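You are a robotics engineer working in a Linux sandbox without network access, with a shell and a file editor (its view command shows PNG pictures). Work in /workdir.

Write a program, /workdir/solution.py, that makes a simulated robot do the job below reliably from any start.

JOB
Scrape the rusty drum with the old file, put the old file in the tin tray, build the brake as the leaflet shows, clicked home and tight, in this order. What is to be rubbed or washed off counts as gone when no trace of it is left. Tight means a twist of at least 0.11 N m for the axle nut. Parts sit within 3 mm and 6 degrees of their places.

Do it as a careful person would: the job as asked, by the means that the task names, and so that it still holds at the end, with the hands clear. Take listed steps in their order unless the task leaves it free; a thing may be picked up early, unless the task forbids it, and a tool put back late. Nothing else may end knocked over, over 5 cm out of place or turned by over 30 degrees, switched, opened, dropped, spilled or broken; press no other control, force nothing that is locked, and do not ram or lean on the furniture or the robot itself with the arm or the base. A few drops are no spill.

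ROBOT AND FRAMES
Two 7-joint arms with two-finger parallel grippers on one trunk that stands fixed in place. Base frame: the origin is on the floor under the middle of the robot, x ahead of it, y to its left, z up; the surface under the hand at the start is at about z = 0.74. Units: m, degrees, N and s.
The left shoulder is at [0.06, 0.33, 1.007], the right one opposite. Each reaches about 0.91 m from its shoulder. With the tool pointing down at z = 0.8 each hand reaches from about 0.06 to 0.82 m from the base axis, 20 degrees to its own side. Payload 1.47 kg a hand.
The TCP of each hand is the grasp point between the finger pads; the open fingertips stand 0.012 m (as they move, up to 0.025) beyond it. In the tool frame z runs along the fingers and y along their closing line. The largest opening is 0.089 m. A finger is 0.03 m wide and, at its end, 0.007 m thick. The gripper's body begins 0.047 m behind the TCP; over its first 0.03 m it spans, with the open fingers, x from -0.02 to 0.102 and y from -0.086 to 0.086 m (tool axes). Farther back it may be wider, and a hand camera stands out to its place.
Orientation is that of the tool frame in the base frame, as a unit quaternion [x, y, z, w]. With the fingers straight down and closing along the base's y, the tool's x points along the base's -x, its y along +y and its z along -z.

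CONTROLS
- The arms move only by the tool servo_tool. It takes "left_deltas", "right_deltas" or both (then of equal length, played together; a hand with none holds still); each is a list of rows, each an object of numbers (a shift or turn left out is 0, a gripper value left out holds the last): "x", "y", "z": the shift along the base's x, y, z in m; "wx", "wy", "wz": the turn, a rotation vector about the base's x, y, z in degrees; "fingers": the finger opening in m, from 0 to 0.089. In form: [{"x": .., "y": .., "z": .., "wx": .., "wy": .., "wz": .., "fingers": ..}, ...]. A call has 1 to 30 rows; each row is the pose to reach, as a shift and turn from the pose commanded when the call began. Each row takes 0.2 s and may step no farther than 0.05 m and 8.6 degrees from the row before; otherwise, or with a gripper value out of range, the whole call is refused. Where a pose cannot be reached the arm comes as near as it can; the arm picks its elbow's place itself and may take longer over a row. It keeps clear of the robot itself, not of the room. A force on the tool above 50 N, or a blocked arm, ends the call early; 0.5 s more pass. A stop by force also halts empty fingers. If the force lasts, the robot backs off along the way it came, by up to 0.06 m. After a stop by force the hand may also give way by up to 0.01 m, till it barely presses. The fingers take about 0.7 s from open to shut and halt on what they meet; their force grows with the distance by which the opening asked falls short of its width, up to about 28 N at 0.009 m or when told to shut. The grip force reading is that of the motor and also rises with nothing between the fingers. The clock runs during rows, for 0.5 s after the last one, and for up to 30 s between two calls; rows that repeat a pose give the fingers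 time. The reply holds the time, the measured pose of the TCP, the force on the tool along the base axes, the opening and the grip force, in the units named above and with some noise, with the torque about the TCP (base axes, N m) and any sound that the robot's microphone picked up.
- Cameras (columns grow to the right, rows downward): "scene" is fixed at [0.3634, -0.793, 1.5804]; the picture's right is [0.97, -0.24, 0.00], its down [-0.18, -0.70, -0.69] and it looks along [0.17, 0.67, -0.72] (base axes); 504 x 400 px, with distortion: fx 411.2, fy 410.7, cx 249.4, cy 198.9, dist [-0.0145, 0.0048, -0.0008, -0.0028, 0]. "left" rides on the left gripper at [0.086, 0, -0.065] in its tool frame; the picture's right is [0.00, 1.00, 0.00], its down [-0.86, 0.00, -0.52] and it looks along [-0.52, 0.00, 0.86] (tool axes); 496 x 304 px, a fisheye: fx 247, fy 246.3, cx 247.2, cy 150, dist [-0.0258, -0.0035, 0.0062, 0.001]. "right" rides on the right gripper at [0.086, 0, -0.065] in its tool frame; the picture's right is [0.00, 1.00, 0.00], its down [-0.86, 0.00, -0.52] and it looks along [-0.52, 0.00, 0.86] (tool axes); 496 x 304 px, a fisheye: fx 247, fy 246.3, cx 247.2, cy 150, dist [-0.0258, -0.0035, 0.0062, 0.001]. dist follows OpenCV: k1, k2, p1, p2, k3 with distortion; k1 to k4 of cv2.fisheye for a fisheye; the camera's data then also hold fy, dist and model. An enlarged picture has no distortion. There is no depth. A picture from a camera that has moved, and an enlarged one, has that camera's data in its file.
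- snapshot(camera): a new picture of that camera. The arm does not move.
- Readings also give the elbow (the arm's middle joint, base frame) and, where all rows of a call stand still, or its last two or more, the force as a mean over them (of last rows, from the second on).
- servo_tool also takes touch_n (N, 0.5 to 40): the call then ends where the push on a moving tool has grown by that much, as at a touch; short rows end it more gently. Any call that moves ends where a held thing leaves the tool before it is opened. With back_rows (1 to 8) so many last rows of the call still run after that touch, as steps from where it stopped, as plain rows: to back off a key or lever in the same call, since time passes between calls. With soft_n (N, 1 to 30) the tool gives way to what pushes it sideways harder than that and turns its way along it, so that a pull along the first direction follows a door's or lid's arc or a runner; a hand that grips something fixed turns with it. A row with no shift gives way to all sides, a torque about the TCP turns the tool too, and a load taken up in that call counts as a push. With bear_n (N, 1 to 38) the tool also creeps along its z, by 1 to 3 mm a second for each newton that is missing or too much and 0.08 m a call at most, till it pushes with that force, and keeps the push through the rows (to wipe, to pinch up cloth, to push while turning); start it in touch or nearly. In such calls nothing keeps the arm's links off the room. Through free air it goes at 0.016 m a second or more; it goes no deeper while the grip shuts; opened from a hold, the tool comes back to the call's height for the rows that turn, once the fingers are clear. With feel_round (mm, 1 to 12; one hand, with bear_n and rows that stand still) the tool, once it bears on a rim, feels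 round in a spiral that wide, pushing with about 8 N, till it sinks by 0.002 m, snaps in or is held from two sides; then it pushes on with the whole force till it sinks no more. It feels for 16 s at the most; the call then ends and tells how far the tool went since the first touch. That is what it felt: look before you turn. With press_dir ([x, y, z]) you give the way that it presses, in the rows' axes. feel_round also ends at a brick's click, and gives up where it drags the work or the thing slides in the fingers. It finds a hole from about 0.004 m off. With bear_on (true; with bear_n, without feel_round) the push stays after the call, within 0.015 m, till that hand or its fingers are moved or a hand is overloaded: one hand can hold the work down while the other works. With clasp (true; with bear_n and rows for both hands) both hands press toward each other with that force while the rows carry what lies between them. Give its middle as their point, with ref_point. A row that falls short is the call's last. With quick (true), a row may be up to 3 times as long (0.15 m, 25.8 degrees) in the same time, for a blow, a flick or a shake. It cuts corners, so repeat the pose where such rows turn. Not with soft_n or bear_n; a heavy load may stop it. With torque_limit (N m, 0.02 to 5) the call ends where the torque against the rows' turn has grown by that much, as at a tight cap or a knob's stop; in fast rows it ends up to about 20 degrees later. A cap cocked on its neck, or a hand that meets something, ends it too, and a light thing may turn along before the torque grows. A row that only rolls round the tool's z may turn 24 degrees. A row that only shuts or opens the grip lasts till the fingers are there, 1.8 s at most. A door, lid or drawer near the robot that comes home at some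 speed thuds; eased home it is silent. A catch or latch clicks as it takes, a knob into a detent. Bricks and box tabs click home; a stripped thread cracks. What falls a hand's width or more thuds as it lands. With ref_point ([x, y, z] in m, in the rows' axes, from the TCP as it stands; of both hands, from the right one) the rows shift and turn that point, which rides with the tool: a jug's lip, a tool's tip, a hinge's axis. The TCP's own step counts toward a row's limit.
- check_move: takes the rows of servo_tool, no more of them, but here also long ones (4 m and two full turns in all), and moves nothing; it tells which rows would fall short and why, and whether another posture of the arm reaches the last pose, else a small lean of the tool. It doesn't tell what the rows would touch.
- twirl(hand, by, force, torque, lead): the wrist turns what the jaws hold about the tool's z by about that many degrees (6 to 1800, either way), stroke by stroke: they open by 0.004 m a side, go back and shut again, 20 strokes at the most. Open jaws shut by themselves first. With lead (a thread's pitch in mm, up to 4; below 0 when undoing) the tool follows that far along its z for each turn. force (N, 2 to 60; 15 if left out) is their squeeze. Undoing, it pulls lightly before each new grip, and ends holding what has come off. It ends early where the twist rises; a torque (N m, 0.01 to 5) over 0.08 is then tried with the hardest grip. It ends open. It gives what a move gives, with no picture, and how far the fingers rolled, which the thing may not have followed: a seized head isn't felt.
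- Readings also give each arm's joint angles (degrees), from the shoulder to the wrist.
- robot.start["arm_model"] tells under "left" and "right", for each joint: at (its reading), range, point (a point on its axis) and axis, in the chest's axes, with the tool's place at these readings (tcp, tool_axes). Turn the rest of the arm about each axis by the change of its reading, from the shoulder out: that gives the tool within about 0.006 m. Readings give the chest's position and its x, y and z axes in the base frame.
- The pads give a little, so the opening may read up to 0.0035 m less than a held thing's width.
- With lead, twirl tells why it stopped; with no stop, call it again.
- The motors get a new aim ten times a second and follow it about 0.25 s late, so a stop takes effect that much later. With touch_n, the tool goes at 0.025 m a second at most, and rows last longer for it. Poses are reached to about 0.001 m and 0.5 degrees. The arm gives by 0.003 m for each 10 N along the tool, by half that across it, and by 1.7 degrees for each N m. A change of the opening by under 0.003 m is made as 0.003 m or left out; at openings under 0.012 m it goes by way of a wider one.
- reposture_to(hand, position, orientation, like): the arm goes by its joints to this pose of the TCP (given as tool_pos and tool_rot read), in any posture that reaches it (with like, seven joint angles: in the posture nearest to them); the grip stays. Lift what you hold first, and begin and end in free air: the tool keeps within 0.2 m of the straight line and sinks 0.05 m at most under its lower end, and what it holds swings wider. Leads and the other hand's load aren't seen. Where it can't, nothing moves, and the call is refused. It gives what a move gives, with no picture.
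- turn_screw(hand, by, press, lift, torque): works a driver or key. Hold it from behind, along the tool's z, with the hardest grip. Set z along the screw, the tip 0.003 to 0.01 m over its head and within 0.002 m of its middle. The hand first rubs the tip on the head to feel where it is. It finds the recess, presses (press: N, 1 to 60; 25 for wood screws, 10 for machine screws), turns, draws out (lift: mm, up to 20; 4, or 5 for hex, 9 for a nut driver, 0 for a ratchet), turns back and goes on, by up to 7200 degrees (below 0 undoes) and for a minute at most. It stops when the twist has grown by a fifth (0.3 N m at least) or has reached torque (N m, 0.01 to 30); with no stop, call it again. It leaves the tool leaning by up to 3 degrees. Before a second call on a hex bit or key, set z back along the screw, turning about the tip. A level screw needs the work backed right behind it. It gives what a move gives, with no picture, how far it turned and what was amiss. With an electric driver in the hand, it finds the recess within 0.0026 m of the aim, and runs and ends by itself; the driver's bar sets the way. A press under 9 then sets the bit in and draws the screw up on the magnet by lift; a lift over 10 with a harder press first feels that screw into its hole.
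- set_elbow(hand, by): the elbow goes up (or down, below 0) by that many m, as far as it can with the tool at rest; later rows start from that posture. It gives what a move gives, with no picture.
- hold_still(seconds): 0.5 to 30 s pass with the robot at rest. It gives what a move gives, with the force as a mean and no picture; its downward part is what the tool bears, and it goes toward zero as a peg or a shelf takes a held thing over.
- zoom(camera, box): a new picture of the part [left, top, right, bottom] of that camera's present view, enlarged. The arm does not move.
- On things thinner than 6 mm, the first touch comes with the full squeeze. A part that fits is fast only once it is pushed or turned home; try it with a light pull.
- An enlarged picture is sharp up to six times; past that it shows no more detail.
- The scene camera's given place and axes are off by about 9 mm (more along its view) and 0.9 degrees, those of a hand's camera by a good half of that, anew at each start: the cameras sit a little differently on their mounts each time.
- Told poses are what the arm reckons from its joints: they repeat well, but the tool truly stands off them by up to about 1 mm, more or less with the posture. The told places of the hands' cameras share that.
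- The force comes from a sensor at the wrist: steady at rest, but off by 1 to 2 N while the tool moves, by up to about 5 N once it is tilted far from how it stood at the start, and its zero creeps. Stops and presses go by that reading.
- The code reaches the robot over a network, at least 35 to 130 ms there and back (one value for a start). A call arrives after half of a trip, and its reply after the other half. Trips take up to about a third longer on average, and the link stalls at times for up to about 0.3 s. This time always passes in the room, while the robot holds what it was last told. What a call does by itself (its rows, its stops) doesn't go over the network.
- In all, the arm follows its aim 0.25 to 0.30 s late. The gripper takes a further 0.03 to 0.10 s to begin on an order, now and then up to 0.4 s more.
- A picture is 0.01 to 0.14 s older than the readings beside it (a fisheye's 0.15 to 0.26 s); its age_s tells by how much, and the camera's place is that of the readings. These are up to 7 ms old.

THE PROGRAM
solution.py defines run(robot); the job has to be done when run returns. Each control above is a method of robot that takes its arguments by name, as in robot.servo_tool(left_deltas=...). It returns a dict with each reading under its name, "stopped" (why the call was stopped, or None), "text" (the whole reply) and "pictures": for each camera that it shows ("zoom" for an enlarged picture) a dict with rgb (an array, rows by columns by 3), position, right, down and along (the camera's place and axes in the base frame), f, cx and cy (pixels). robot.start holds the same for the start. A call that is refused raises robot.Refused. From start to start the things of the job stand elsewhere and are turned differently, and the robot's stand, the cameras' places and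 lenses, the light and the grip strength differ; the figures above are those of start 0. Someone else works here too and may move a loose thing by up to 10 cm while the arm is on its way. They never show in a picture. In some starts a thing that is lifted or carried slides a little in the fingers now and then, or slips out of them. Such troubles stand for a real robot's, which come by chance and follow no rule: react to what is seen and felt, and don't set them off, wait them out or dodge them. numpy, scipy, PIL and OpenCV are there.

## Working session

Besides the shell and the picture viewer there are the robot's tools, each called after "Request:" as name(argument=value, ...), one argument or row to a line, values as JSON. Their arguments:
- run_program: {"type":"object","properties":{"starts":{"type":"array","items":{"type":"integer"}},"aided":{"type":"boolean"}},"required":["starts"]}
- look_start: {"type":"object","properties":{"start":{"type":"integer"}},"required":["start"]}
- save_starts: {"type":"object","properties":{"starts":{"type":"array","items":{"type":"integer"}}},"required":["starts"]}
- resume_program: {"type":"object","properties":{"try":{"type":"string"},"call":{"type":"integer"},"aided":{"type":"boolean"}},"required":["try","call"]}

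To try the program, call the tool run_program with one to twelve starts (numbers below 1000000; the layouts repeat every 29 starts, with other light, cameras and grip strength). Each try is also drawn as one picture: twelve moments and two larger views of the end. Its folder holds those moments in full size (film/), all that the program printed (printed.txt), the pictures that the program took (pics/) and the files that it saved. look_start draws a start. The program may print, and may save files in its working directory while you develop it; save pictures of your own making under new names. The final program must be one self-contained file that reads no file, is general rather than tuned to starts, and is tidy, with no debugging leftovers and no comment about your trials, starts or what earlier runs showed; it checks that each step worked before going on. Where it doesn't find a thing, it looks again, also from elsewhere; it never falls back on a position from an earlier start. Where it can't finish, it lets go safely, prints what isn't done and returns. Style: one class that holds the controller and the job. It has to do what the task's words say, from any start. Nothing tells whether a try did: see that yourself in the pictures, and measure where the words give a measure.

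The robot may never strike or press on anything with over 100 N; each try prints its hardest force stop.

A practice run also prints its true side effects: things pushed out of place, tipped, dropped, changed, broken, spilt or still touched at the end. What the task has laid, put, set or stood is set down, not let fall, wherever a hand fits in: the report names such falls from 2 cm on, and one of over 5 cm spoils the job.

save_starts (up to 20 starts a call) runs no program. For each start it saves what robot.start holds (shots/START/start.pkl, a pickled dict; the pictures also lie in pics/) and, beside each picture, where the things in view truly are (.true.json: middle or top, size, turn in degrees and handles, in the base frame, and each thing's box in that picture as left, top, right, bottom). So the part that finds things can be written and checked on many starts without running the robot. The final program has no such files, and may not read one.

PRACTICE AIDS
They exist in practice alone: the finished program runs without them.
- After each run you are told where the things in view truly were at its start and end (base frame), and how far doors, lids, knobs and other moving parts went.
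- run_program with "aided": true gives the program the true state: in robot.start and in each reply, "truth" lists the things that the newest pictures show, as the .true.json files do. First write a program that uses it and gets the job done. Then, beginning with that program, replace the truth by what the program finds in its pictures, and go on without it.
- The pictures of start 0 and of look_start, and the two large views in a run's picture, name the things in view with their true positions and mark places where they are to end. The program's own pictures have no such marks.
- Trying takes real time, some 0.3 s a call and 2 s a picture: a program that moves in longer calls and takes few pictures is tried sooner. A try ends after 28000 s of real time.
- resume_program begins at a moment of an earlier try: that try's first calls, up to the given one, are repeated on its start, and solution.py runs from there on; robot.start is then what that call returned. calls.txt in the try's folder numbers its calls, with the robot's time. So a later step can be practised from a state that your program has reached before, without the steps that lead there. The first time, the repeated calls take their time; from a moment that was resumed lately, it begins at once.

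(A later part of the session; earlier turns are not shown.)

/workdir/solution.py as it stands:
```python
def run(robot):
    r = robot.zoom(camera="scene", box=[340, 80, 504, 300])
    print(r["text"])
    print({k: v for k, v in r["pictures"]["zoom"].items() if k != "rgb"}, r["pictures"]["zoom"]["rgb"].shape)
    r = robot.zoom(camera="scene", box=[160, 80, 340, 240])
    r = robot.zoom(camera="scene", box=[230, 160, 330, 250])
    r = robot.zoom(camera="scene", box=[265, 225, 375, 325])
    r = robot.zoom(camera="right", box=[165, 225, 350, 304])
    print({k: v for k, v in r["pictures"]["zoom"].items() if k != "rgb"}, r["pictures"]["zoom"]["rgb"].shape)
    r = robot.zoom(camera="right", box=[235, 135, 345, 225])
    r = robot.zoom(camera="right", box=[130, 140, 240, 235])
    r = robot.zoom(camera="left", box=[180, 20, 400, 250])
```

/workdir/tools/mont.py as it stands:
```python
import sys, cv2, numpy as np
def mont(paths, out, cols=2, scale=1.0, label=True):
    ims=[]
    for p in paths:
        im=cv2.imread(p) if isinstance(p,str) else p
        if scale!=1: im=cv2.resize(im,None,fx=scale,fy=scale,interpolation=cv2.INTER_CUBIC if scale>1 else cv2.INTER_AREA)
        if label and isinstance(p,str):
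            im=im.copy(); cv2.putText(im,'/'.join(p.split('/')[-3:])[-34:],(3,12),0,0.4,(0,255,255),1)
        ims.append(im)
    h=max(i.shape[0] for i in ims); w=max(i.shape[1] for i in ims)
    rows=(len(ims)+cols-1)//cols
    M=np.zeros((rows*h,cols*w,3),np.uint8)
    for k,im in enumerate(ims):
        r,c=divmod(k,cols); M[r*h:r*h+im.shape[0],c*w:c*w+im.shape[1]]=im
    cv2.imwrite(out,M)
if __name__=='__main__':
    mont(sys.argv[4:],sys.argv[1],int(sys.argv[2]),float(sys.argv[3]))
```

View /workdir/view/a.png

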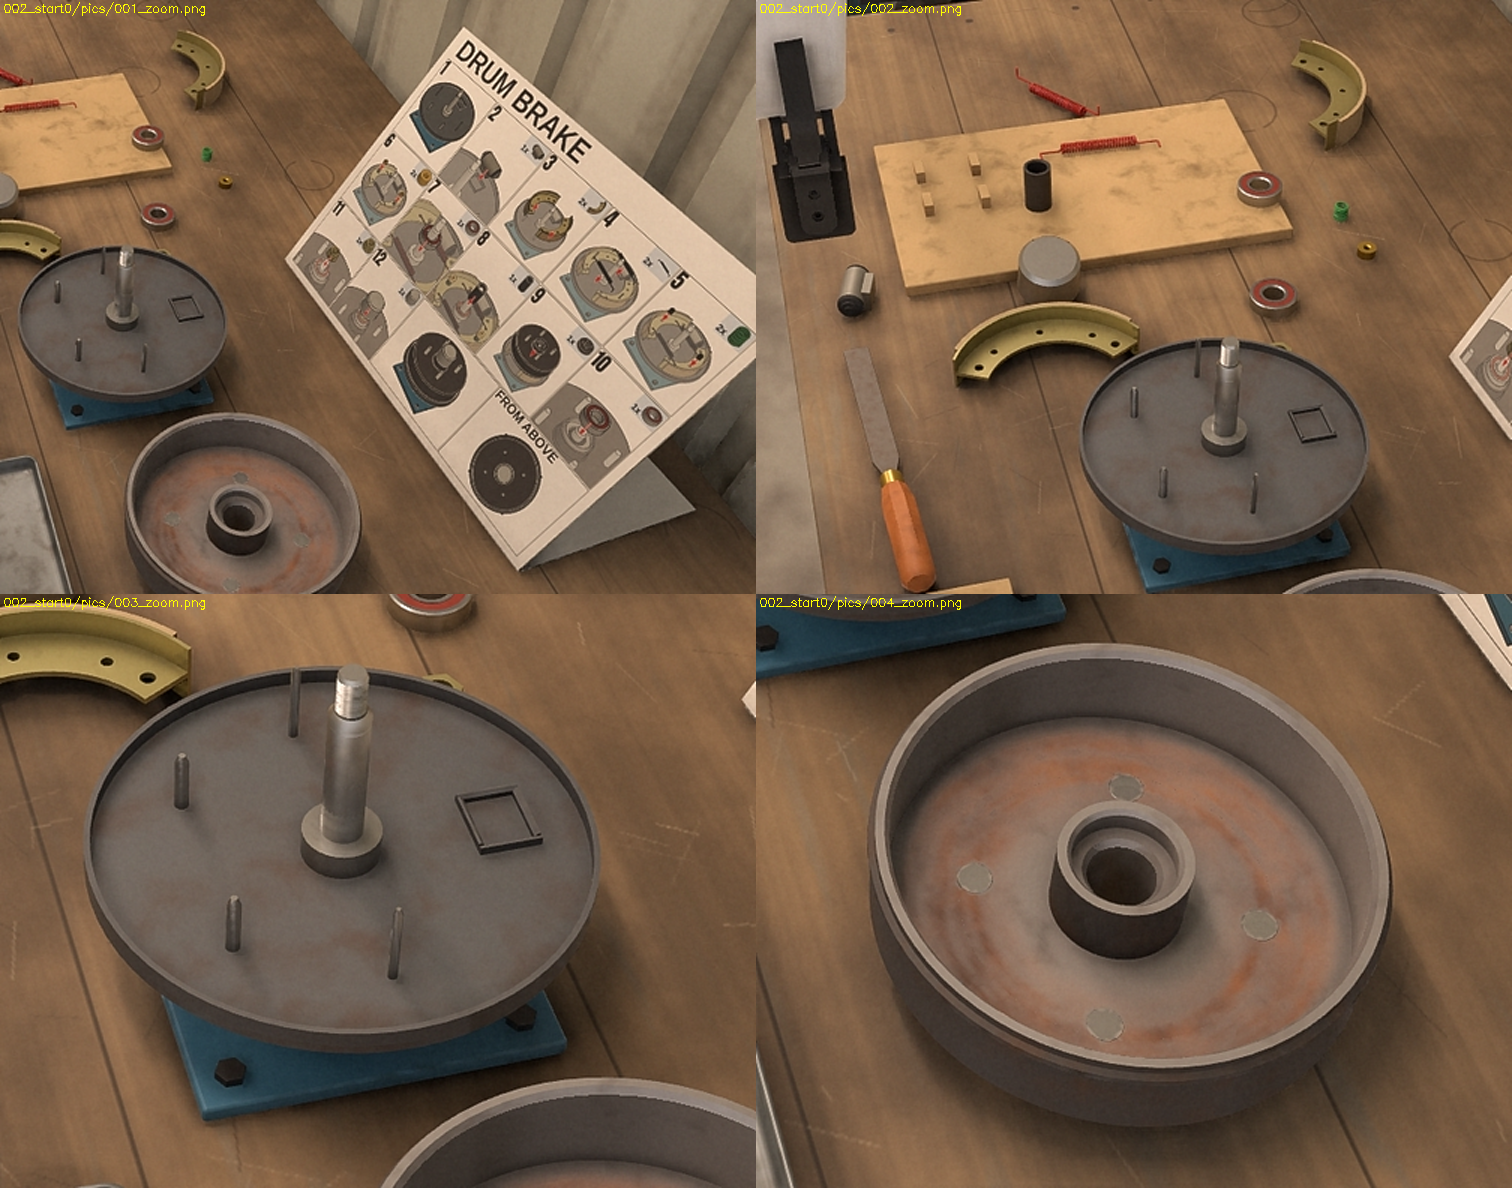

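View /workdir/view/b.png

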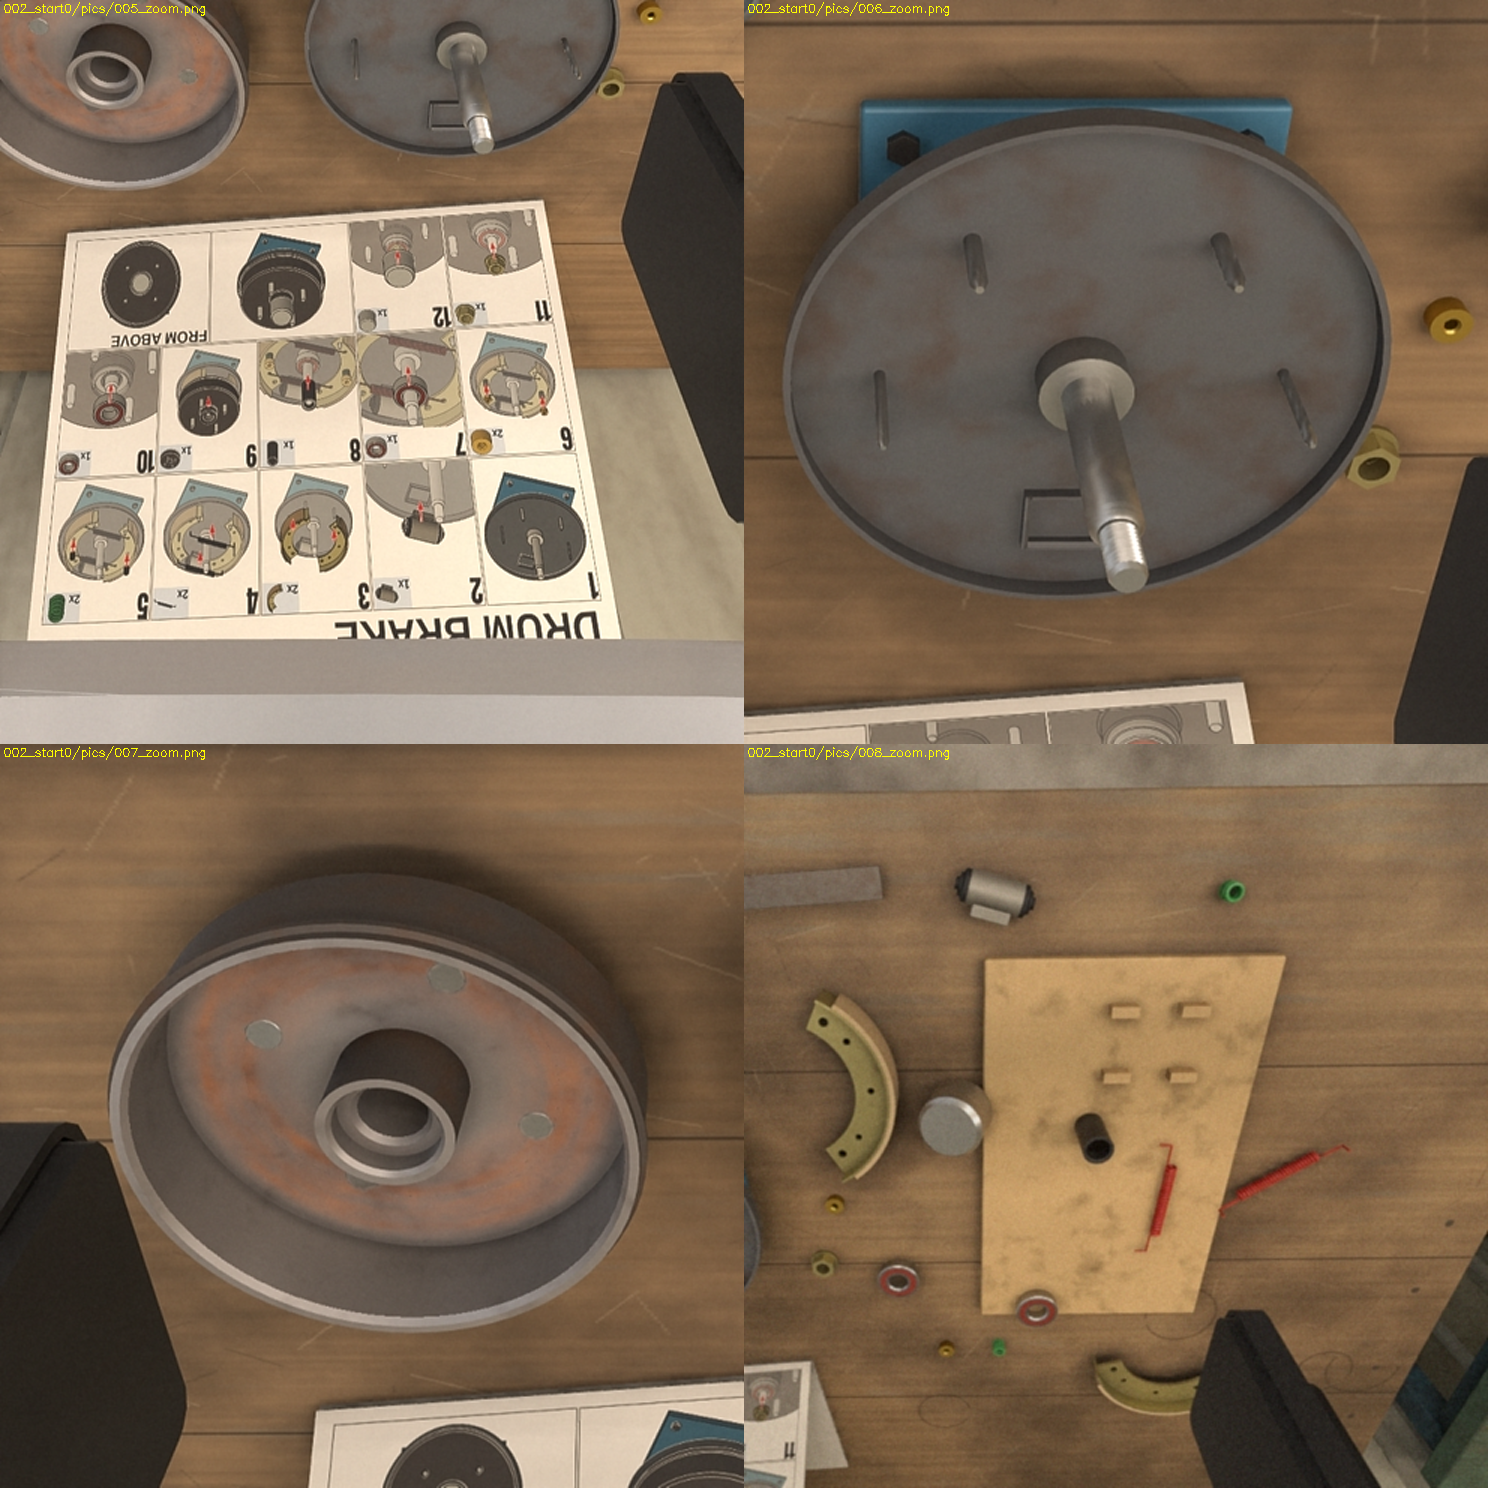

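```bash
cd /workdir; python3 tools/mont.py view/a.png 4 0.9 shots/{1,2,3,4,5,6,7,8,9,10,11,12}/pics/000_scene.png
cat > tools/truth.py <<'EOF'
import json,sys
def truth(s):
    out=[]
    for c in ('scene','left','right'):
        for t in json.load(open(f'/workdir/shots/{s}/pics/000_{c}.true.json'))['things']:
            k=t.get('centre',t.get('top'))
            if not any(o['name']==t['name'] and o.get('centre',o.get('top'))==k for o in out): out.append(t)
    return sorted(out,key=lambda t:t['name'])
if __name__=='__main__':
    import collections
    by=collections.defaultdict(list)
    for s in range(20):
        for t in truth(s): by[t['name']].append((s,t))
    for n,l in by.items():
        if n=='tray': continue
        print('==',n,{tuple(t['size']) for s,t in l})
        print('; '.join('%d:%.2f,%.2f,%.3f y%d t%d'%(s,*t['centre'],t['yaw'],t['tilt']) for s,t in l))
EOF
python3 tools/truth.py
```

```text
== axle nut {(0.026, 0.026, 0.012)}
0:0.70,0.07,0.746 y26 t0; 1:0.81,0.32,0.746 y-47 t0; 2:0.58,0.32,0.758 y-44 t0; 3:0.51,0.21,0.746 y14 t0; 4:0.31,0.13,0.746 y-93 t0; 5:0.69,0.35,0.758 y180 t0; 6:0.37,0.49,0.758 y-122 t0; 7:0.65,0.54,0.752 y-100 t36; 8:0.38,0.26,0.746 y-133 t0; 9:0.66,0.44,0.758 y27 t0; 10:0.31,0.30,0.746 y-5 t0; 11:0.53,0.49,0.758 y176 t0; 12:0.26,0.39,0.746 y113 t0; 13:0.80,0.46,0.746 y104 t0; 14:0.36,0.52,0.746 y-13 t0; 15:0.59,0.36,0.758 y-174 t0; 16:0.45,-0.10,0.746 y29 t0; 17:0.37,0.40,0.758 y-109 t0; 18:0.59,0.00,0.746 y120 t0; 19:0.54,0.21,0.758 y-140 t0
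== bearing spacer {(0.024, 0.024, 0.04)}
0:0.55,0.30,0.772 y59 t0; 1:0.72,0.41,0.772 y139 t0; 2:0.48,0.35,0.772 y-134 t0; 3:0.65,0.31,0.772 y-116 t0; 4:0.71,0.35,0.760 y148 t0; 5:0.42,0.28,0.772 y-117 t0; 6:0.50,0.38,0.772 y83 t0; 7:0.55,0.16,0.760 y-89 t0; 8:0.50,0.45,0.760 y4 t0; 9:0.67,0.27,0.760 y-101 t0; 10:0.43,0.28,0.772 y80 t0; 11:0.61,0.22,0.760 y92 t0; 12:0.55,0.38,0.772 y156 t0; 13:0.66,0.20,0.760 y115 t0; 14:0.70,0.51,0.760 y-93 t0; 15:0.46,0.27,0.772 y54 t0; 16:0.63,0.41,0.760 y-56 t0; 17:0.47,0.58,0.760 y-48 t0; 18:0.72,0.39,0.760 y15 t0; 19:0.66,0.01,0.760 y64 t0
== grease cap {(0.052, 0.052, 0.036)}
0:0.54,0.20,0.764 y92 t16; 1:0.64,0.59,0.758 y-93 t0; 2:0.50,0.46,0.758 y-14 t0; 3:0.68,0.24,0.770 y-84 t0; 7:0.57,0.33,0.770 y109 t0; 9:0.84,0.39,0.764 y48 t16; 11:0.79,0.32,0.758 y87 t0; 13:0.79,0.20,0.758 y176 t0; 14:0.77,0.45,0.758 y-91 t0; 15:0.44,0.40,0.770 y126 t0; 16:0.65,0.09,0.758 y174 t0
== hold-down spring {(0.014, 0.013, 0.014)}
0:0.38,0.38,0.747 y152 t0; 1:0.41,0.52,0.747 y24 t0; 3:0.70,0.46,0.747 y116 t0; 4:0.25,0.20,0.747 y60 t0; 4:0.71,0.17,0.747 y0 t0; 5:0.79,0.37,0.747 y120 t0; 5:0.57,0.41,0.747 y118 t0; 6:0.52,0.17,0.747 y-53 t0; 6:0.41,0.13,0.747 y161 t0; 7:0.53,0.43,0.759 y177 t0; 8:0.53,0.30,0.759 y91 t0; 8:0.35,0.32,0.747 y-97 t0; 10:0.45,0.40,0.747 y-34 t0; 10:0.36,0.36,0.747 y12 t0; 11:0.77,0.54,0.747 y97 t0; 12:0.42,0.41,0.759 y55 t0; 12:0.50,0.45,0.759 y83 t0; 13:0.41,0.41,0.747 y24 t0; 14:0.36,0.42,0.747 y173 t0; 16:0.53,0.32,0.759 y170 t0; 17:0.44,0.39,0.759 y15 t0; 17:0.35,0.53,0.759 y112 t0; 18:0.67,0.29,0.759 y-67 t0; 18:0.52,0.23,0.759 y-103 t0; 19:0.51,0.14,0.747 y-90 t0; 19:0.47,-0.01,0.747 y-91 t0
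== new brake shoe {(0.061, 0.15, 0.03)}
0:0.52,0.12,0.755 y91 t0; 0:0.86,0.41,0.755 y-9 t0; 1:0.52,0.18,0.755 y82 t0; 1:0.75,0.20,0.755 y2 t0; 2:0.34,0.18,0.755 y-158 t0; 2:0.61,0.12,0.755 y-134 t0; 3:0.53,0.12,0.755 y101 t0; 3:0.71,0.09,0.755 y90 t0; 4:0.45,0.08,0.755 y111 t0; 4:0.63,0.10,0.755 y-84 t0; 5:0.40,0.12,0.755 y-146 t0; 5:0.76,0.02,0.755 y-154 t0; 6:0.40,0.22,0.755 y95 t0; 6:0.67,0.28,0.755 y158 t0; 7:0.44,0.27,0.755 y84 t0; 7:0.69,0.12,0.755 y12 t0; 8:0.57,0.12,0.755 y37 t0; 8:0.75,0.15,0.755 y62 t0; 9:0.56,0.26,0.755 y154 t0; 9:0.83,0.21,0.755 y-3 t0; 10:0.53,0.10,0.755 y87 t0; 10:0.70,0.06,0.755 y-27 t0; 11:0.43,0.22,0.755 y88 t0; 11:0.72,0.21,0.755 y50 t0; 12:0.39,0.22,0.755 y-179 t0; 12:0.66,0.08,0.755 y176 t0; 13:0.54,0.10,0.755 y-89 t0; 13:0.72,0.12,0.755 y90 t0; 14:0.47,0.17,0.755 y90 t0; 14:0.72,-0.03,0.755 y150 t0; 15:0.45,0.14,0.755 y96 t0; 15:0.67,-0.11,0.755 y168 t0; 16:0.53,0.08,0.755 y96 t0; 16:0.74,0.05,0.755 y-178 t0; 17:0.32,0.24,0.755 y115 t0; 17:0.54,0.20,0.755 y96 t0; 18:0.41,0.01,0.755 y144 t0; 18:0.65,0.07,0.755 y90 t0; 19:0.39,0.10,0.755 y-112 t0; 19:0.68,0.09,0.755 y-100 t0
== old file {(0.25, 0.024, 0.024)}
0:0.38,0.03,0.752 y93 t0; 1:0.40,0.05,0.752 y-84 t0; 2:0.32,-0.05,0.752 y90 t0; 3:0.42,-0.08,0.752 y-91 t0; 4:0.30,-0.06,0.752 y-86 t0; 5:0.41,-0.13,0.752 y-81 t0; 6:0.28,0.04,0.752 y-104 t0; 7:0.38,0.07,0.752 y-123 t0; 8:0.45,0.11,0.753 y95 t1; 9:0.45,0.07,0.752 y-98 t0; 10:0.35,0.01,0.752 y77 t0; 11:0.49,-0.00,0.752 y-81 t0; 12:0.32,0.04,0.752 y-85 t0; 13:0.44,-0.06,0.752 y-56 t0; 14:0.36,0.00,0.752 y-95 t0; 15:0.32,0.04,0.752 y90 t0; 16:0.37,0.07,0.752 y-107 t0; 17:0.36,0.05,0.752 y-114 t0; 18:0.32,0.11,0.752 y90 t0; 19:0.35,-0.10,0.752 y-108 t0
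== return spring {(0.112, 0.01, 0.019)}
0:0.62,0.37,0.757 y177 t90; 0:0.61,0.47,0.751 y124 t177; 1:0.55,0.38,0.757 y180 t90; 1:0.37,0.35,0.745 y-31 t90; 2:0.46,0.10,0.745 y-136 t90; 2:0.34,0.40,0.745 y-118 t90; 3:0.38,0.23,0.745 y48 t90; 3:0.69,0.38,0.757 y-3 t90; 4:0.46,0.33,0.757 y172 t90; 4:0.28,0.37,0.751 y-18 t177; 5:0.70,0.21,0.757 y13 t90; 5:0.75,0.28,0.757 y179 t90; 6:0.32,0.32,0.757 y-154 t98; 6:0.53,0.26,0.745 y81 t90; 7:0.35,0.39,0.749 y93 t180; 7:0.41,0.51,0.757 y110 t90; 8:0.46,0.34,0.764 y-90 t0; 8:0.81,0.31,0.745 y77 t90; 9:0.44,0.56,0.745 y-79 t90; 9:0.75,0.38,0.757 y-100 t90; 10:0.52,0.40,0.756 y-82 t132; 10:0.52,0.24,0.757 y154 t90; 11:0.54,0.41,0.757 y29 t90; 11:0.39,0.44,0.745 y105 t90; 12:0.34,0.37,0.757 y51 t90; 12:0.44,0.51,0.757 y-103 t90; 13:0.51,0.46,0.745 y-8 t90; 13:0.51,0.27,0.757 y1 t90; 14:0.38,0.24,0.745 y177 t90; 14:0.55,0.47,0.757 y179 t90; 15:0.52,0.49,0.745 y-151 t90; 15:0.57,0.10,0.745 y101 t90; 16:0.48,0.32,0.757 y-92 t90; 16:0.41,0.23,0.759 y175 t164; 17:0.30,0.43,0.745 y-98 t90; 17:0.53,0.48,0.757 y130 t90; 18:0.61,0.22,0.757 y2 t90; 18:0.34,0.28,0.745 y-85 t90; 19:0.34,0.35,0.745 y79 t90; 19:0.45,0.34,0.757 y156 t90
== rusty drum {(0.195, 0.195, 0.073)}
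0:0.65,-0.30,0.776 y-160 t0; 1:0.70,-0.16,0.776 y14 t0; 2:0.64,-0.41,0.776 y126 t0; 3:0.64,-0.35,0.776 y-70 t0; 4:0.57,-0.35,0.776 y-39 t0; 5:0.64,-0.38,0.776 y-20 t0; 6:0.55,-0.20,0.776 y130 t0; 7:0.58,-0.28,0.776 y117 t0; 8:0.60,-0.32,0.776 y99 t0; 9:0.74,-0.14,0.776 y-73 t0; 10:0.62,-0.42,0.776 y-3 t0; 11:0.66,-0.15,0.776 y-90 t0; 12:0.55,-0.20,0.776 y11 t0; 13:0.67,-0.37,0.776 y30 t0; 14:0.60,-0.29,0.776 y-144 t0; 15:0.58,-0.34,0.776 y57 t0; 16:0.67,-0.37,0.776 y30 t0; 17:0.58,-0.29,0.776 y38 t0; 18:0.57,-0.37,0.776 y8 t0; 19:0.65,-0.38,0.776 y-84 t0
== spring retainer {(0.016, 0.016, 0.008)}
0:0.82,0.18,0.744 y71 t0; 1:0.46,0.39,0.756 y99 t0; 1:0.36,0.45,0.744 y177 t0; 2:0.41,0.45,0.744 y113 t0; 2:0.74,0.10,0.744 y94 t0; 3:0.63,0.47,0.744 y156 t0; 3:0.60,0.23,0.756 y-26 t0; 4:0.36,0.28,0.756 y-34 t0; 4:0.34,0.51,0.744 y-49 t0; 5:0.37,0.26,0.744 y-23 t0; 5:0.48,0.28,0.756 y-111 t0; 6:0.31,0.42,0.747 y-68 t90; 6:0.47,0.30,0.744 y19 t180; 7:0.63,0.38,0.756 y149 t0; 7:0.33,0.24,0.744 y89 t0; 8:0.38,0.37,0.744 y55 t0; 8:0.69,0.48,0.744 y101 t0; 9:0.59,0.35,0.744 y-64 t180; 9:0.68,0.50,0.756 y110 t0; 10:0.41,0.14,0.744 y162 t0; 10:0.83,0.23,0.744 y-125 t0; 11:0.86,0.51,0.744 y96 t0; 11:0.62,0.42,0.756 y-135 t0; 12:0.48,0.22,0.744 y-145 t0; 12:0.27,0.31,0.744 y166 t0; 13:0.48,0.34,0.756 y41 t0; 13:0.39,0.26,0.744 y162 t0; 14:0.63,0.37,0.756 y127 t0; 14:0.46,0.11,0.744 y-26 t0; 15:0.77,0.43,0.744 y163 t0; 15:0.76,0.24,0.744 y57 t0; 16:0.56,0.24,0.756 y-87 t0; 16:0.38,0.27,0.744 y-105 t0; 17:0.62,0.34,0.756 y-9 t0; 17:0.25,0.48,0.744 y-161 t0; 18:0.79,-0.03,0.744 y41 t0; 18:0.55,0.42,0.744 y57 t0; 19:0.64,0.24,0.756 y175 t0; 19:0.34,0.20,0.744 y73 t0
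== tin tray {(0.3, 0.09, 0.02)}
0:0.45,-0.32,0.750 y-91 t0; 9:0.46,-0.23,0.750 y-81 t0
== wheel bearing {(0.04, 0.04, 0.012)}
0:0.72,0.14,0.746 y-75 t0; 0:0.75,0.27,0.758 y2 t0; 1:0.84,0.44,0.746 y131 t0; 1:0.57,0.44,0.758 y-156 t0; 2:0.84,0.37,0.746 y-113 t0; 2:0.47,0.24,0.758 y-169 t0; 3:0.55,0.47,0.746 y101 t0; 3:0.76,0.01,0.746 y-173 t0; 4:0.59,0.48,0.746 y87 t0; 4:0.50,0.50,0.746 y147 t0; 5:0.64,0.48,0.746 y153 t0; 5:0.64,0.34,0.758 y167 t0; 6:0.49,0.48,0.758 y73 t0; 6:0.56,0.42,0.758 y-98 t0; 7:0.56,0.50,0.758 y-9 t0; 7:0.82,0.44,0.746 y-174 t0; 8:0.73,0.38,0.758 y-112 t0; 8:0.73,0.03,0.746 y-45 t0; 9:0.43,0.46,0.746 y96 t0; 9:0.44,0.38,0.746 y74 t0; 10:0.59,0.47,0.746 y-157 t0; 10:0.61,0.33,0.758 y-87 t0; 11:0.91,0.34,0.746 y-43 t0; 11:0.66,0.60,0.746 y18 t0; 12:0.73,0.32,0.746 y92 t0; 12:0.62,0.59,0.746 y67 t0; 13:0.71,0.27,0.758 y82 t0; 13:0.78,0.37,0.752 y44 t20; 14:0.58,0.40,0.758 y-4 t0; 14:0.55,0.32,0.758 y-159 t0; 15:0.70,0.12,0.746 y128 t0; 15:0.51,0.32,0.758 y-96 t0; 16:0.90,0.32,0.746 y-166 t0; 16:0.69,0.22,0.758 y-114 t0; 17:0.67,0.60,0.746 y89 t0; 17:0.54,0.35,0.758 y-124 t0; 18:0.61,0.45,0.746 y25 t0; 18:0.53,0.11,0.746 y75 t0; 19:0.43,0.43,0.746 y-21 t0; 19:0.86,0.23,0.746 y30 t0
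== wheel cylinder {(0.054, 0.022, 0.027)}
0:0.38,0.23,0.751 y-105 t86; 1:0.69,0.30,0.753 y21 t153; 2:0.66,0.35,0.763 y2 t86; 3:0.55,0.28,0.763 y-135 t86; 4:0.70,0.24,0.751 y-87 t86; 5:0.60,0.25,0.763 y-58 t86; 6:0.73,0.48,0.751 y-45 t86; 7:0.33,0.50,0.751 y-77 t86; 8:0.64,0.31,0.763 y-48 t86; 9:0.63,0.55,0.763 y-86 t86; 10:0.61,0.26,0.763 y-101 t86; 11:0.37,0.32,0.751 y64 t86; 12:0.49,0.58,0.751 y-164 t86; 13:0.62,0.45,0.751 y-178 t86; 14:0.63,0.13,0.751 y0 t86; 15:0.29,0.24,0.751 y123 t86; 16:0.52,0.18,0.763 y-69 t86; 17:0.70,0.34,0.751 y-95 t86; 18:0.71,-0.00,0.751 y165 t86; 19:0.75,0.37,0.751 y-37 t86
```

View /workdir/view/a.png

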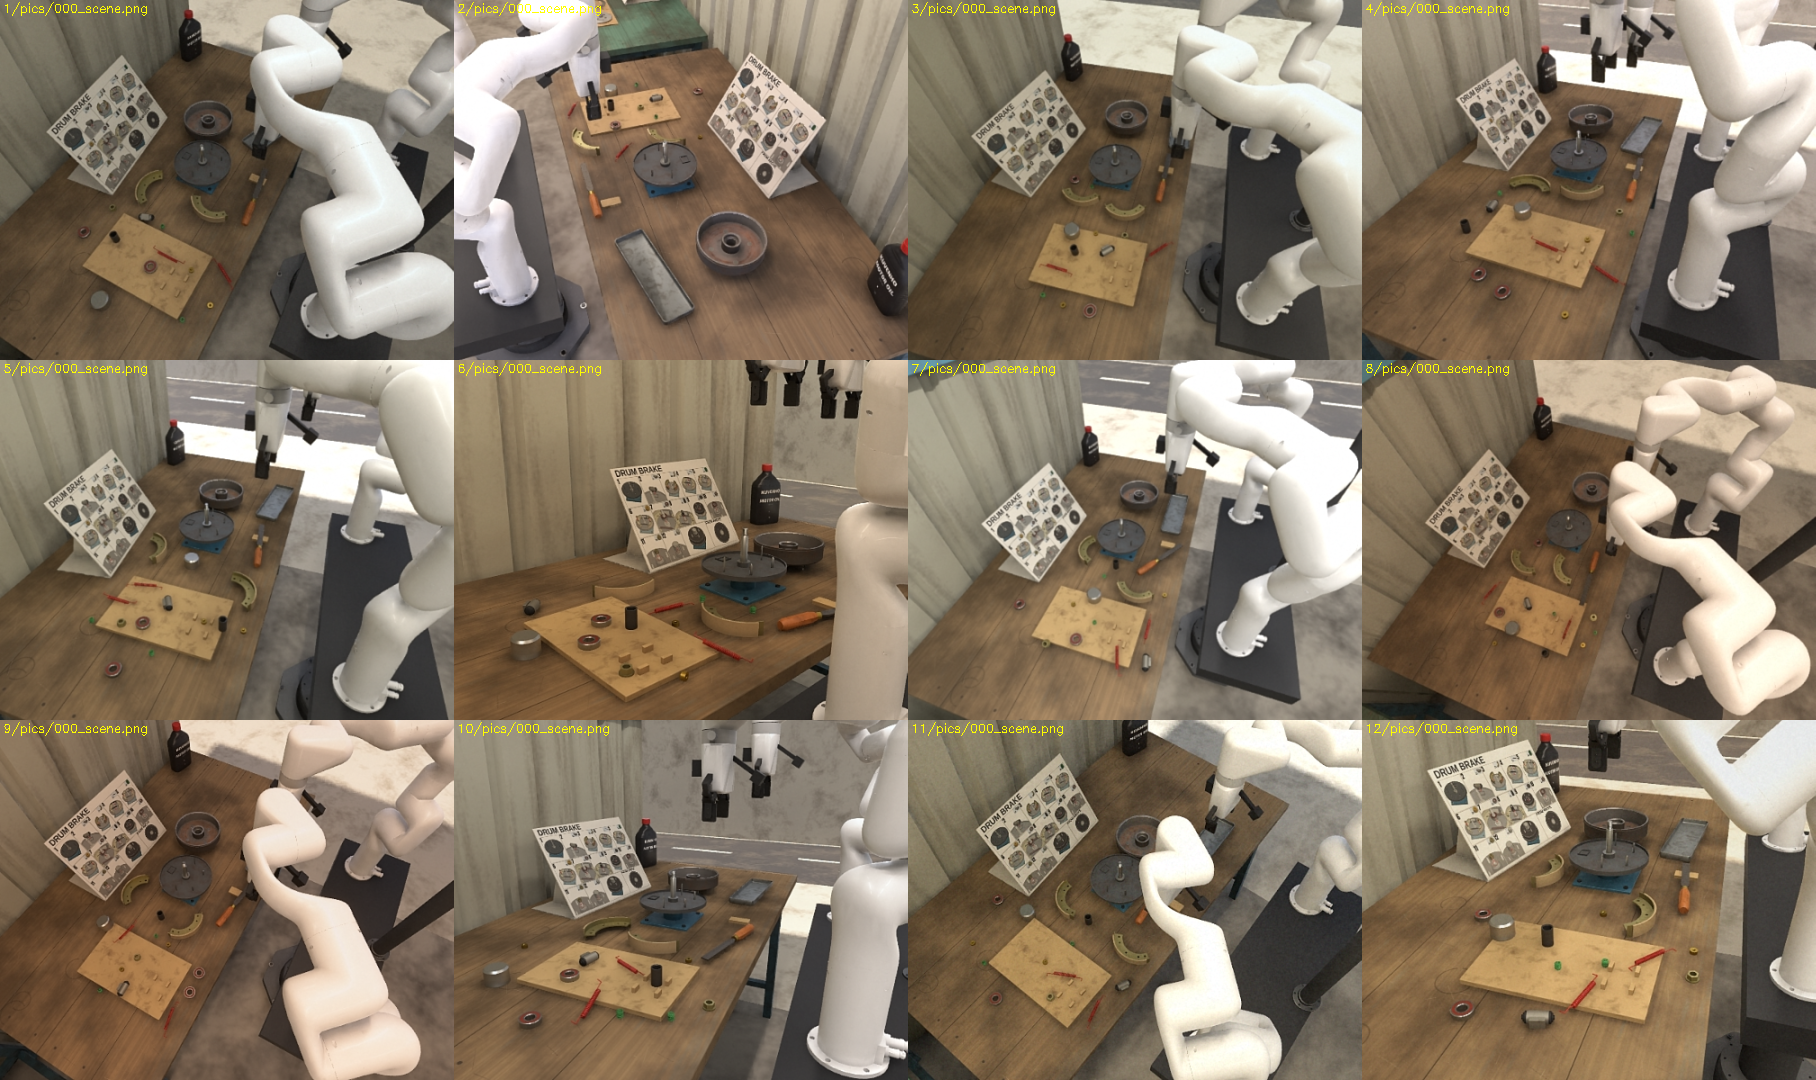

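```bash
cd /workdir; cat > tools/explib.py <<'EOF'
import numpy as np, cv2, pickle
from scipy.spatial.transform import Rotation as Rot
def downR(yaw=0.0, pitch=0.0):
    "fingers down; yaw 0 = start orientation; pitch>0 tips fingers toward +x (of yawed frame)"
    return Rot.from_euler('z',yaw,degrees=True)*Rot.from_euler('y',-pitch,degrees=True)*Rot.from_quat([0,1,0,0])
class X:
    def __init__(s,robot):
        s.r=robot; s.last=robot.start
        s.cmd={h:[np.array(s.last[h+'_tool_pos']),Rot.from_quat(s.last[h+'_tool_rot'])] for h in('left','right')}
    def pose(s,h): return np.array(s.last[h+'_tool_pos']),Rot.from_quat(s.last[h+'_tool_rot'])
    def move(s,h,p=None,R=None,f=None,step=0.04,astep=8,hold=0,**kw):
        p0,R0=s.cmd[h]
        p=p0 if p is None else np.array(p,float); R=R0 if R is None else R
        d=p-p0; w=(R*R0.inv()).as_rotvec(degrees=True)
        n=max(1,int(np.ceil(max(np.linalg.norm(d)/step,np.linalg.norm(w)/astep))))
        k=0
        while k<n:
            m=min(30-hold,n-k); rows=[]
            for i in range(1,m+1):
                a=d*i/n; b=w*i/n
                row=dict(x=a[0],y=a[1],z=a[2],wx=b[0],wy=b[1],wz=b[2])
                if f is not None: row['fingers']=f
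                rows.append({q:float(v) for q,v in row.items()})
            k+=m
            if k==n: rows+= [rows[-1]]*hold
            s.last=s.r.servo_tool(**{h+'_deltas':rows},**kw)
            if s.last['stopped']:
                print('STOP',s.last['stopped']); s.cmd[h]=list(s.pose(h)); return s.last
        s.cmd[h]=[p,R]
        return s.last
    def proj(s,pic,P):
        P=np.atleast_2d(P)-pic['position']
        q=np.stack([P@pic['right'],P@pic['down'],P@pic['along']],1)
        if pic.get('model')=='fisheye':
            r=np.hypot(q[:,0],q[:,1]); th=np.arctan2(r,q[:,2]); k=pic['dist']
            td=th*(1+k[0]*th**2+k[1]*th**4+k[2]*th**6+k[3]*th**8)/np.maximum(r,1e-9)
            return np.stack([pic['cx']+pic['f']*q[:,0]*td,pic['cy']+pic['fy']*q[:,1]*td],1)
        return np.stack([pic['cx']+pic['f']*q[:,0]/q[:,2],pic['cy']+pic.get('fy',pic['f'])*q[:,1]/q[:,2]],1)
    def zoom_at(s,cam,P,half):
        pic=s.r.snapshot(camera=cam)['pictures'][cam]
        u,v=s.proj(pic,P)[0]; d=np.linalg.norm(np.array(P)-pic['position']); a=pic['f']*half/d
        H,W=pic['rgb'].shape[:2]
        box=[int(max(0,u-a)),int(max(0,v-a)),int(min(W,u+a)),int(min(H,v+a))]
        r=s.r.zoom(camera=cam,box=box); return r
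EOF
cat > tools/mk.sh <<'EOF'
#!/bin/bash
cat /workdir/tools/explib.py $1 > /workdir/solution.py
EOF
chmod +x tools/mk.sh
cat > e1.py <<'EOF'
def run(robot):
    x=X(robot)
    r=x.move('right',[0.70,-0.10,1.10],downR(0,15))
    print(r['text']); print(r.keys(), r['pictures'].keys())
    pic=robot.snapshot(camera='right')
    print(pic['text'])
    for j in range(3):
        for i in range(4):
            u=150+i*55; v=110+j*55
            r=robot.zoom(camera='right',box=[u,v,u+70,v+70])
    print(r['text'])
EOF
tools/mk.sh e1.py
```

```text
(no output)
```

Request:
run_program(
  starts=[0],
  aided=true,
)

```text
start 0: the program ran to its end; ended at 3 s after 14 calls; force stops 0; side effects: none; picture: runs/003_start0/film.png
truly, at the start (base frame, m): old file middle [0.381, 0.027, 0.752], turned 93.0 degrees; rusty drum middle [0.646, -0.298, 0.776], turned -160.0 degrees; tray top [0.452, -0.317, 0.744], turned -91.0 degrees; new brake shoe middle [0.519, 0.121, 0.755], turned 91.0 degrees; hold-down spring middle [0.382, 0.384, 0.747], turned 152.0 degrees; wheel bearing middle [0.719, 0.141, 0.746], turned -75.0 degrees; new brake shoe middle [0.864, 0.411, 0.755], turned -9.0 degrees; wheel bearing middle [0.748, 0.273, 0.758], turned 2.0 degrees; bearing spacer middle [0.554, 0.305, 0.772], turned 59.0 degrees; wheel cylinder middle [0.383, 0.226, 0.751], turned -105.0 degrees; return spring middle [0.625, 0.371, 0.757], turned 177.0 degrees; spring retainer middle [0.818, 0.184, 0.744], turned 71.0 degrees; return spring middle [0.607, 0.473, 0.751], turned 124.0 degrees; axle nut middle [0.701, 0.071, 0.746], turned 26.0 degrees; grease cap middle [0.541, 0.197, 0.764], turned 92.0 degrees; tin tray middle [0.452, -0.317, 0.75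], turned -91.0 degrees
truly, at the end (base frame, m): old file middle [0.381, 0.027, 0.752], turned 93.0 degrees; rusty drum middle [0.646, -0.298, 0.776], turned -160.0 degrees; tray top [0.452, -0.317, 0.744], turned -91.0 degrees; new brake shoe middle [0.519, 0.121, 0.755], turned 91.0 degrees; hold-down spring middle [0.382, 0.384, 0.747], turned 152.0 degrees; wheel bearing middle [0.719, 0.141, 0.746], turned -75.0 degrees; new brake shoe middle [0.864, 0.411, 0.755], turned -9.0 degrees; hold-down spring middle [0.814, 0.239, 0.747], turned 120.0 degrees; wheel bearing middle [0.748, 0.273, 0.758], turned 2.0 degrees; bearing spacer middle [0.554, 0.305, 0.772], turned 59.0 degrees; wheel cylinder middle [0.383, 0.226, 0.751], turned -105.0 degrees; return spring middle [0.625, 0.371, 0.757], turned 177.0 degrees; spring retainer middle [0.818, 0.184, 0.744], turned 71.0 degrees; return spring middle [0.607, 0.473, 0.751], turned 124.0 degrees; spring retainer middle [0.633, 0.089, 0.744], turned -108.0 degrees; axle nut middle [0.701, 0.071, 0.746], turned 26.0 degrees
time: 2.5
left_tool_pos: [0.417, 0.2024, 1.1265]
left_tool_rot: [0.0, 1.0, -0.001, 0.002]
left_contact_force: [-0.2, 0.0, 0.0]
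left_wrist_torque: [0.0, -0.02, 0.0]
left_grip_width: 0.0888
left_gripper_force: 0.1
left_joint angles: [86.9, -32.0, -47.3, 108.0, -23.1, 94.5, -137.7]
left_elbow: [0.0921, 0.457, 1.2741]
right_tool_pos: [0.7004, -0.1001, 1.1002]
right_tool_rot: [0.0, 0.991, 0.0, 0.131]
right_contact_force: [0.1, -0.3, -0.3]
right_wrist_torque: [0.04, 0.0, 0.01]
right_grip_width: 0.0888
right_gripper_force: 0.0
right_joint angles: [35.0, 36.8, -26.1, 50.7, 11.4, 80.7, -164.8]
right_elbow: [0.2481, -0.227, 1.2129]
right joints allow a turn about the tool's z of: [350.0, -10.0]
chest position: [-0.0004, 0.0002, 1.0069]
chest axes: [[1.0, 0.0001, 0.0002], [-0.0001, 1.0, 0.0], [-0.0002, 0.0, 1.0]]
dict_keys(['stopped', 'text', 'time', 'left_tool_pos', 'left_tool_rot', 'left_contact_force', 'left_wrist_torque', 'left_grip_width', 'left_gripper_force', 'left_joint angles', 'left_elbow', 'right_tool_pos', 'right_tool_rot', 'right_contact_force', 'right_wrist_torque', 'right_grip_width', 'right_gripper_force', 'right_joint angles', 'right_elbow', "right joints allow a turn about the tool's z of", 'chest position', 'chest axes', 'truth', 'pictures']) dict_keys([])
taken
4.48 times; it has an f, cx and cy of its own
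```

```bash
cd /workdir; ls runs/003_start0/pics | head -40; python3 -c "
import cv2,glob,sys
sys.path.insert(0,'tools')
from mont import mont
fs=sorted(glob.glob('runs/003_start0/pics/*zoom.png'))[::-1]
mont([cv2.imread(f)[::-1,::-1].copy() for f in fs],'view/a.png',4,1.0)
"
```

```text
000_left.json
000_left.png
000_right.json
000_right.png
000_scene.json
000_scene.png
002_right.json
002_right.png
003_zoom.json
003_zoom.png
004_zoom.json
004_zoom.png
005_zoom.json
005_zoom.png
006_zoom.json
006_zoom.png
007_zoom.json
007_zoom.png
008_zoom.json
008_zoom.png
009_zoom.json
009_zoom.png
010_zoom.json
010_zoom.png
011_zoom.json
011_zoom.png
012_zoom.json
012_zoom.png
013_zoom.json
013_zoom.png
014_zoom.json
014_zoom.png
```

View /workdir/view/a.png

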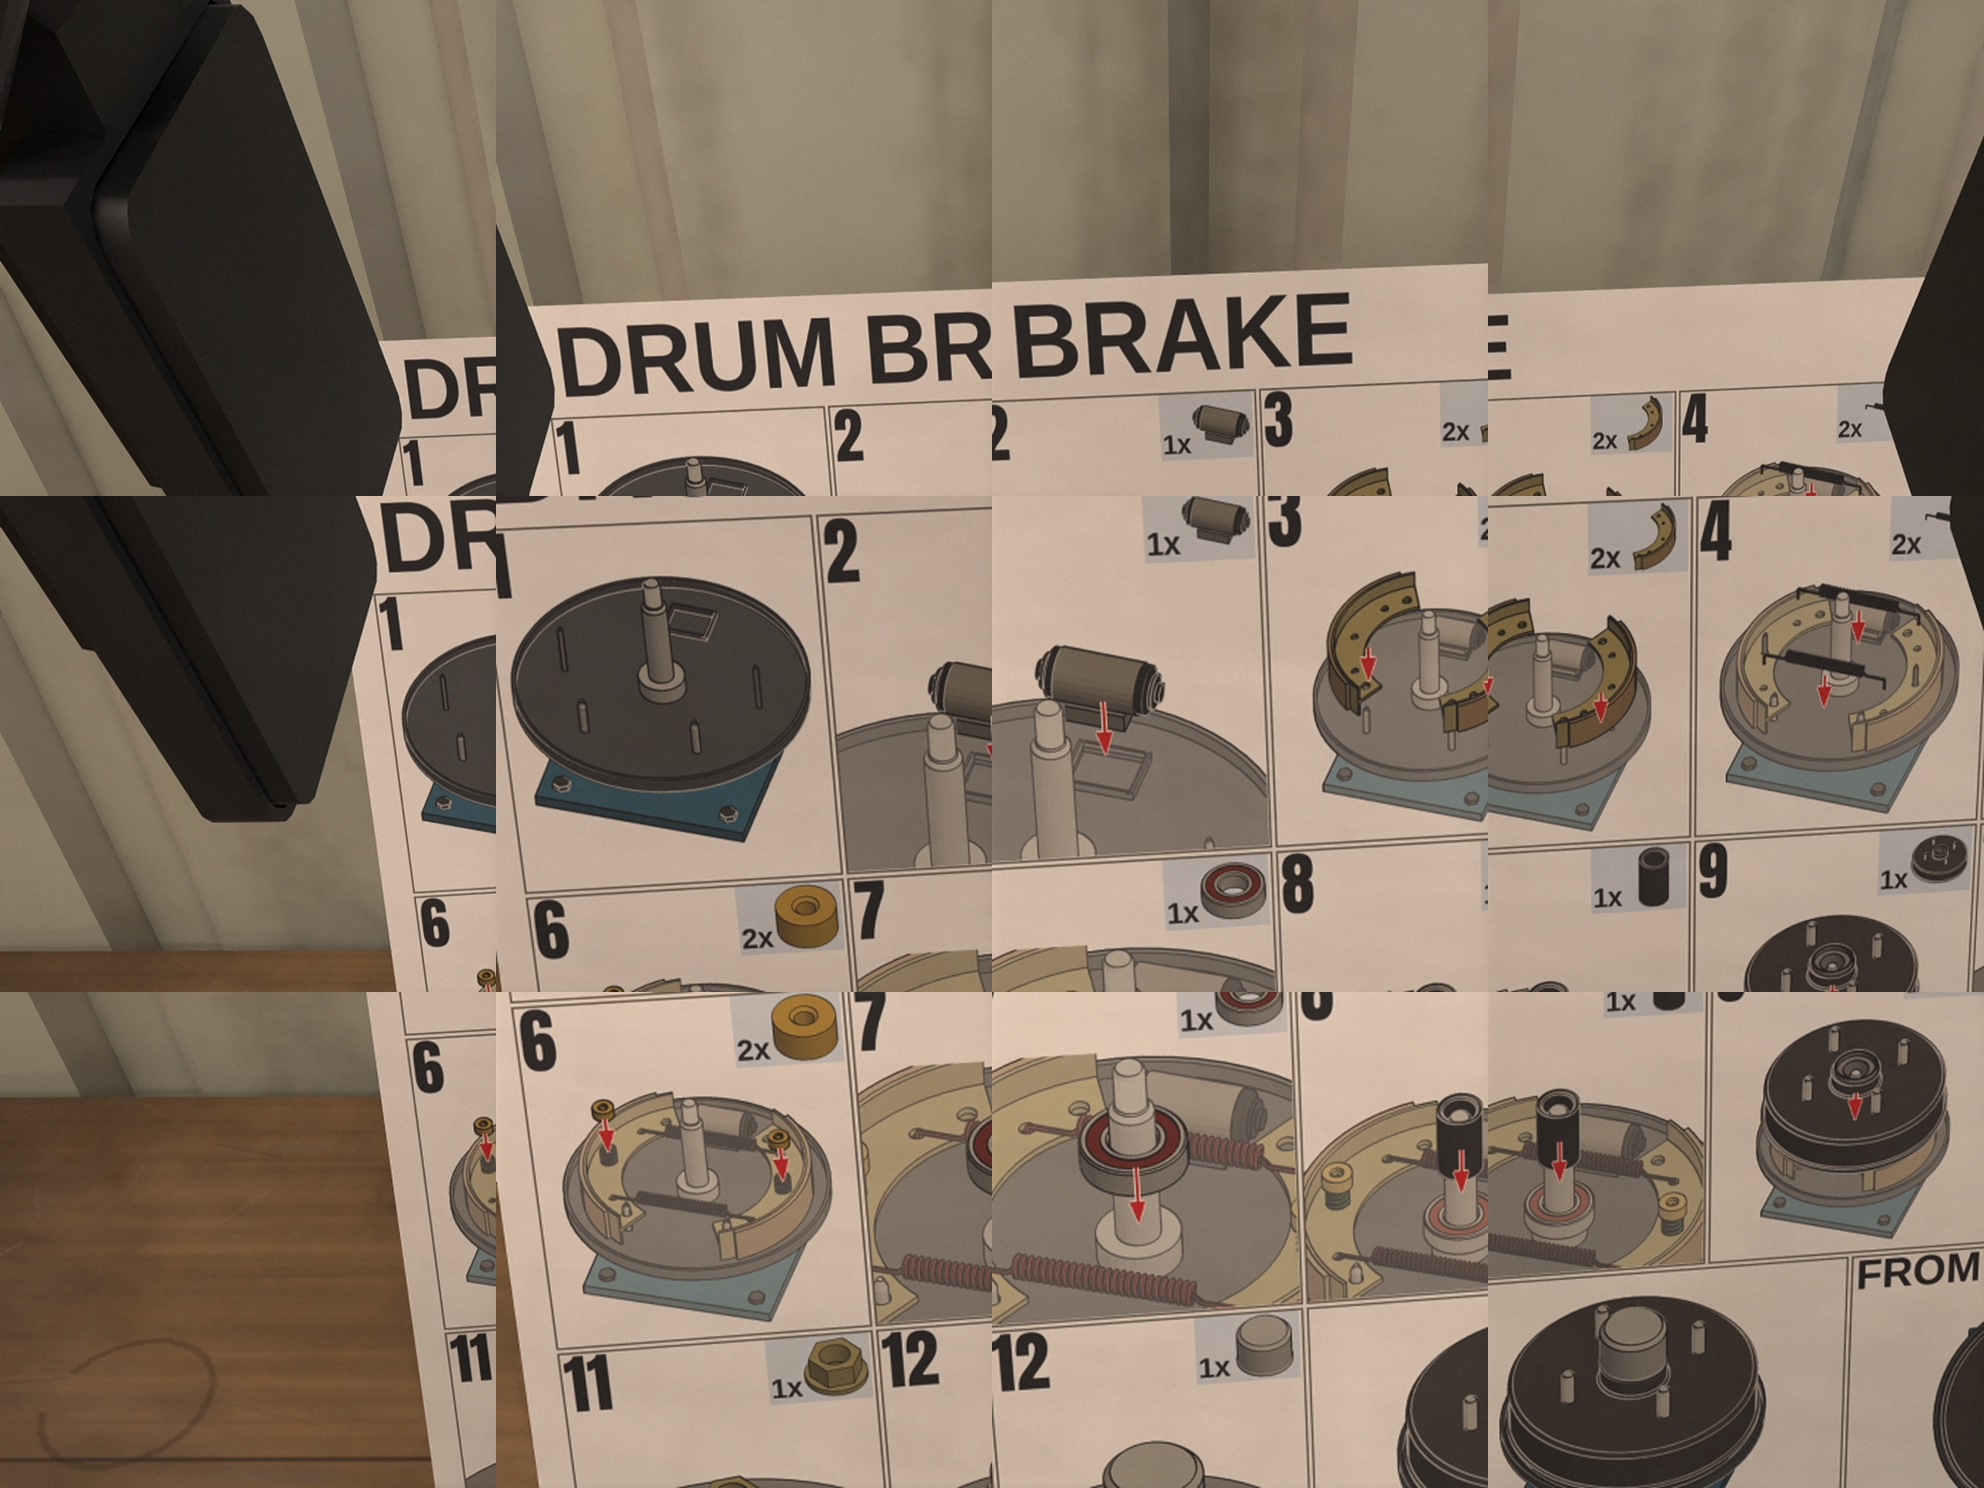

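```bash
cd /workdir; cat > e1.py <<'EOF'
def run(robot):
    x=X(robot)
    print(robot.start['truth'])
    r=x.move('right',[0.70,-0.14,1.07],downR(0,15))
    pic=robot.snapshot(camera='right')
    for j in range(3):
        for i in range(4):
            u=150+i*52; v=75+j*55
            r=robot.zoom(camera='right',box=[u,v,u+60,v+60])
EOF
tools/mk.sh e1.py
```

```text
(no output)
```

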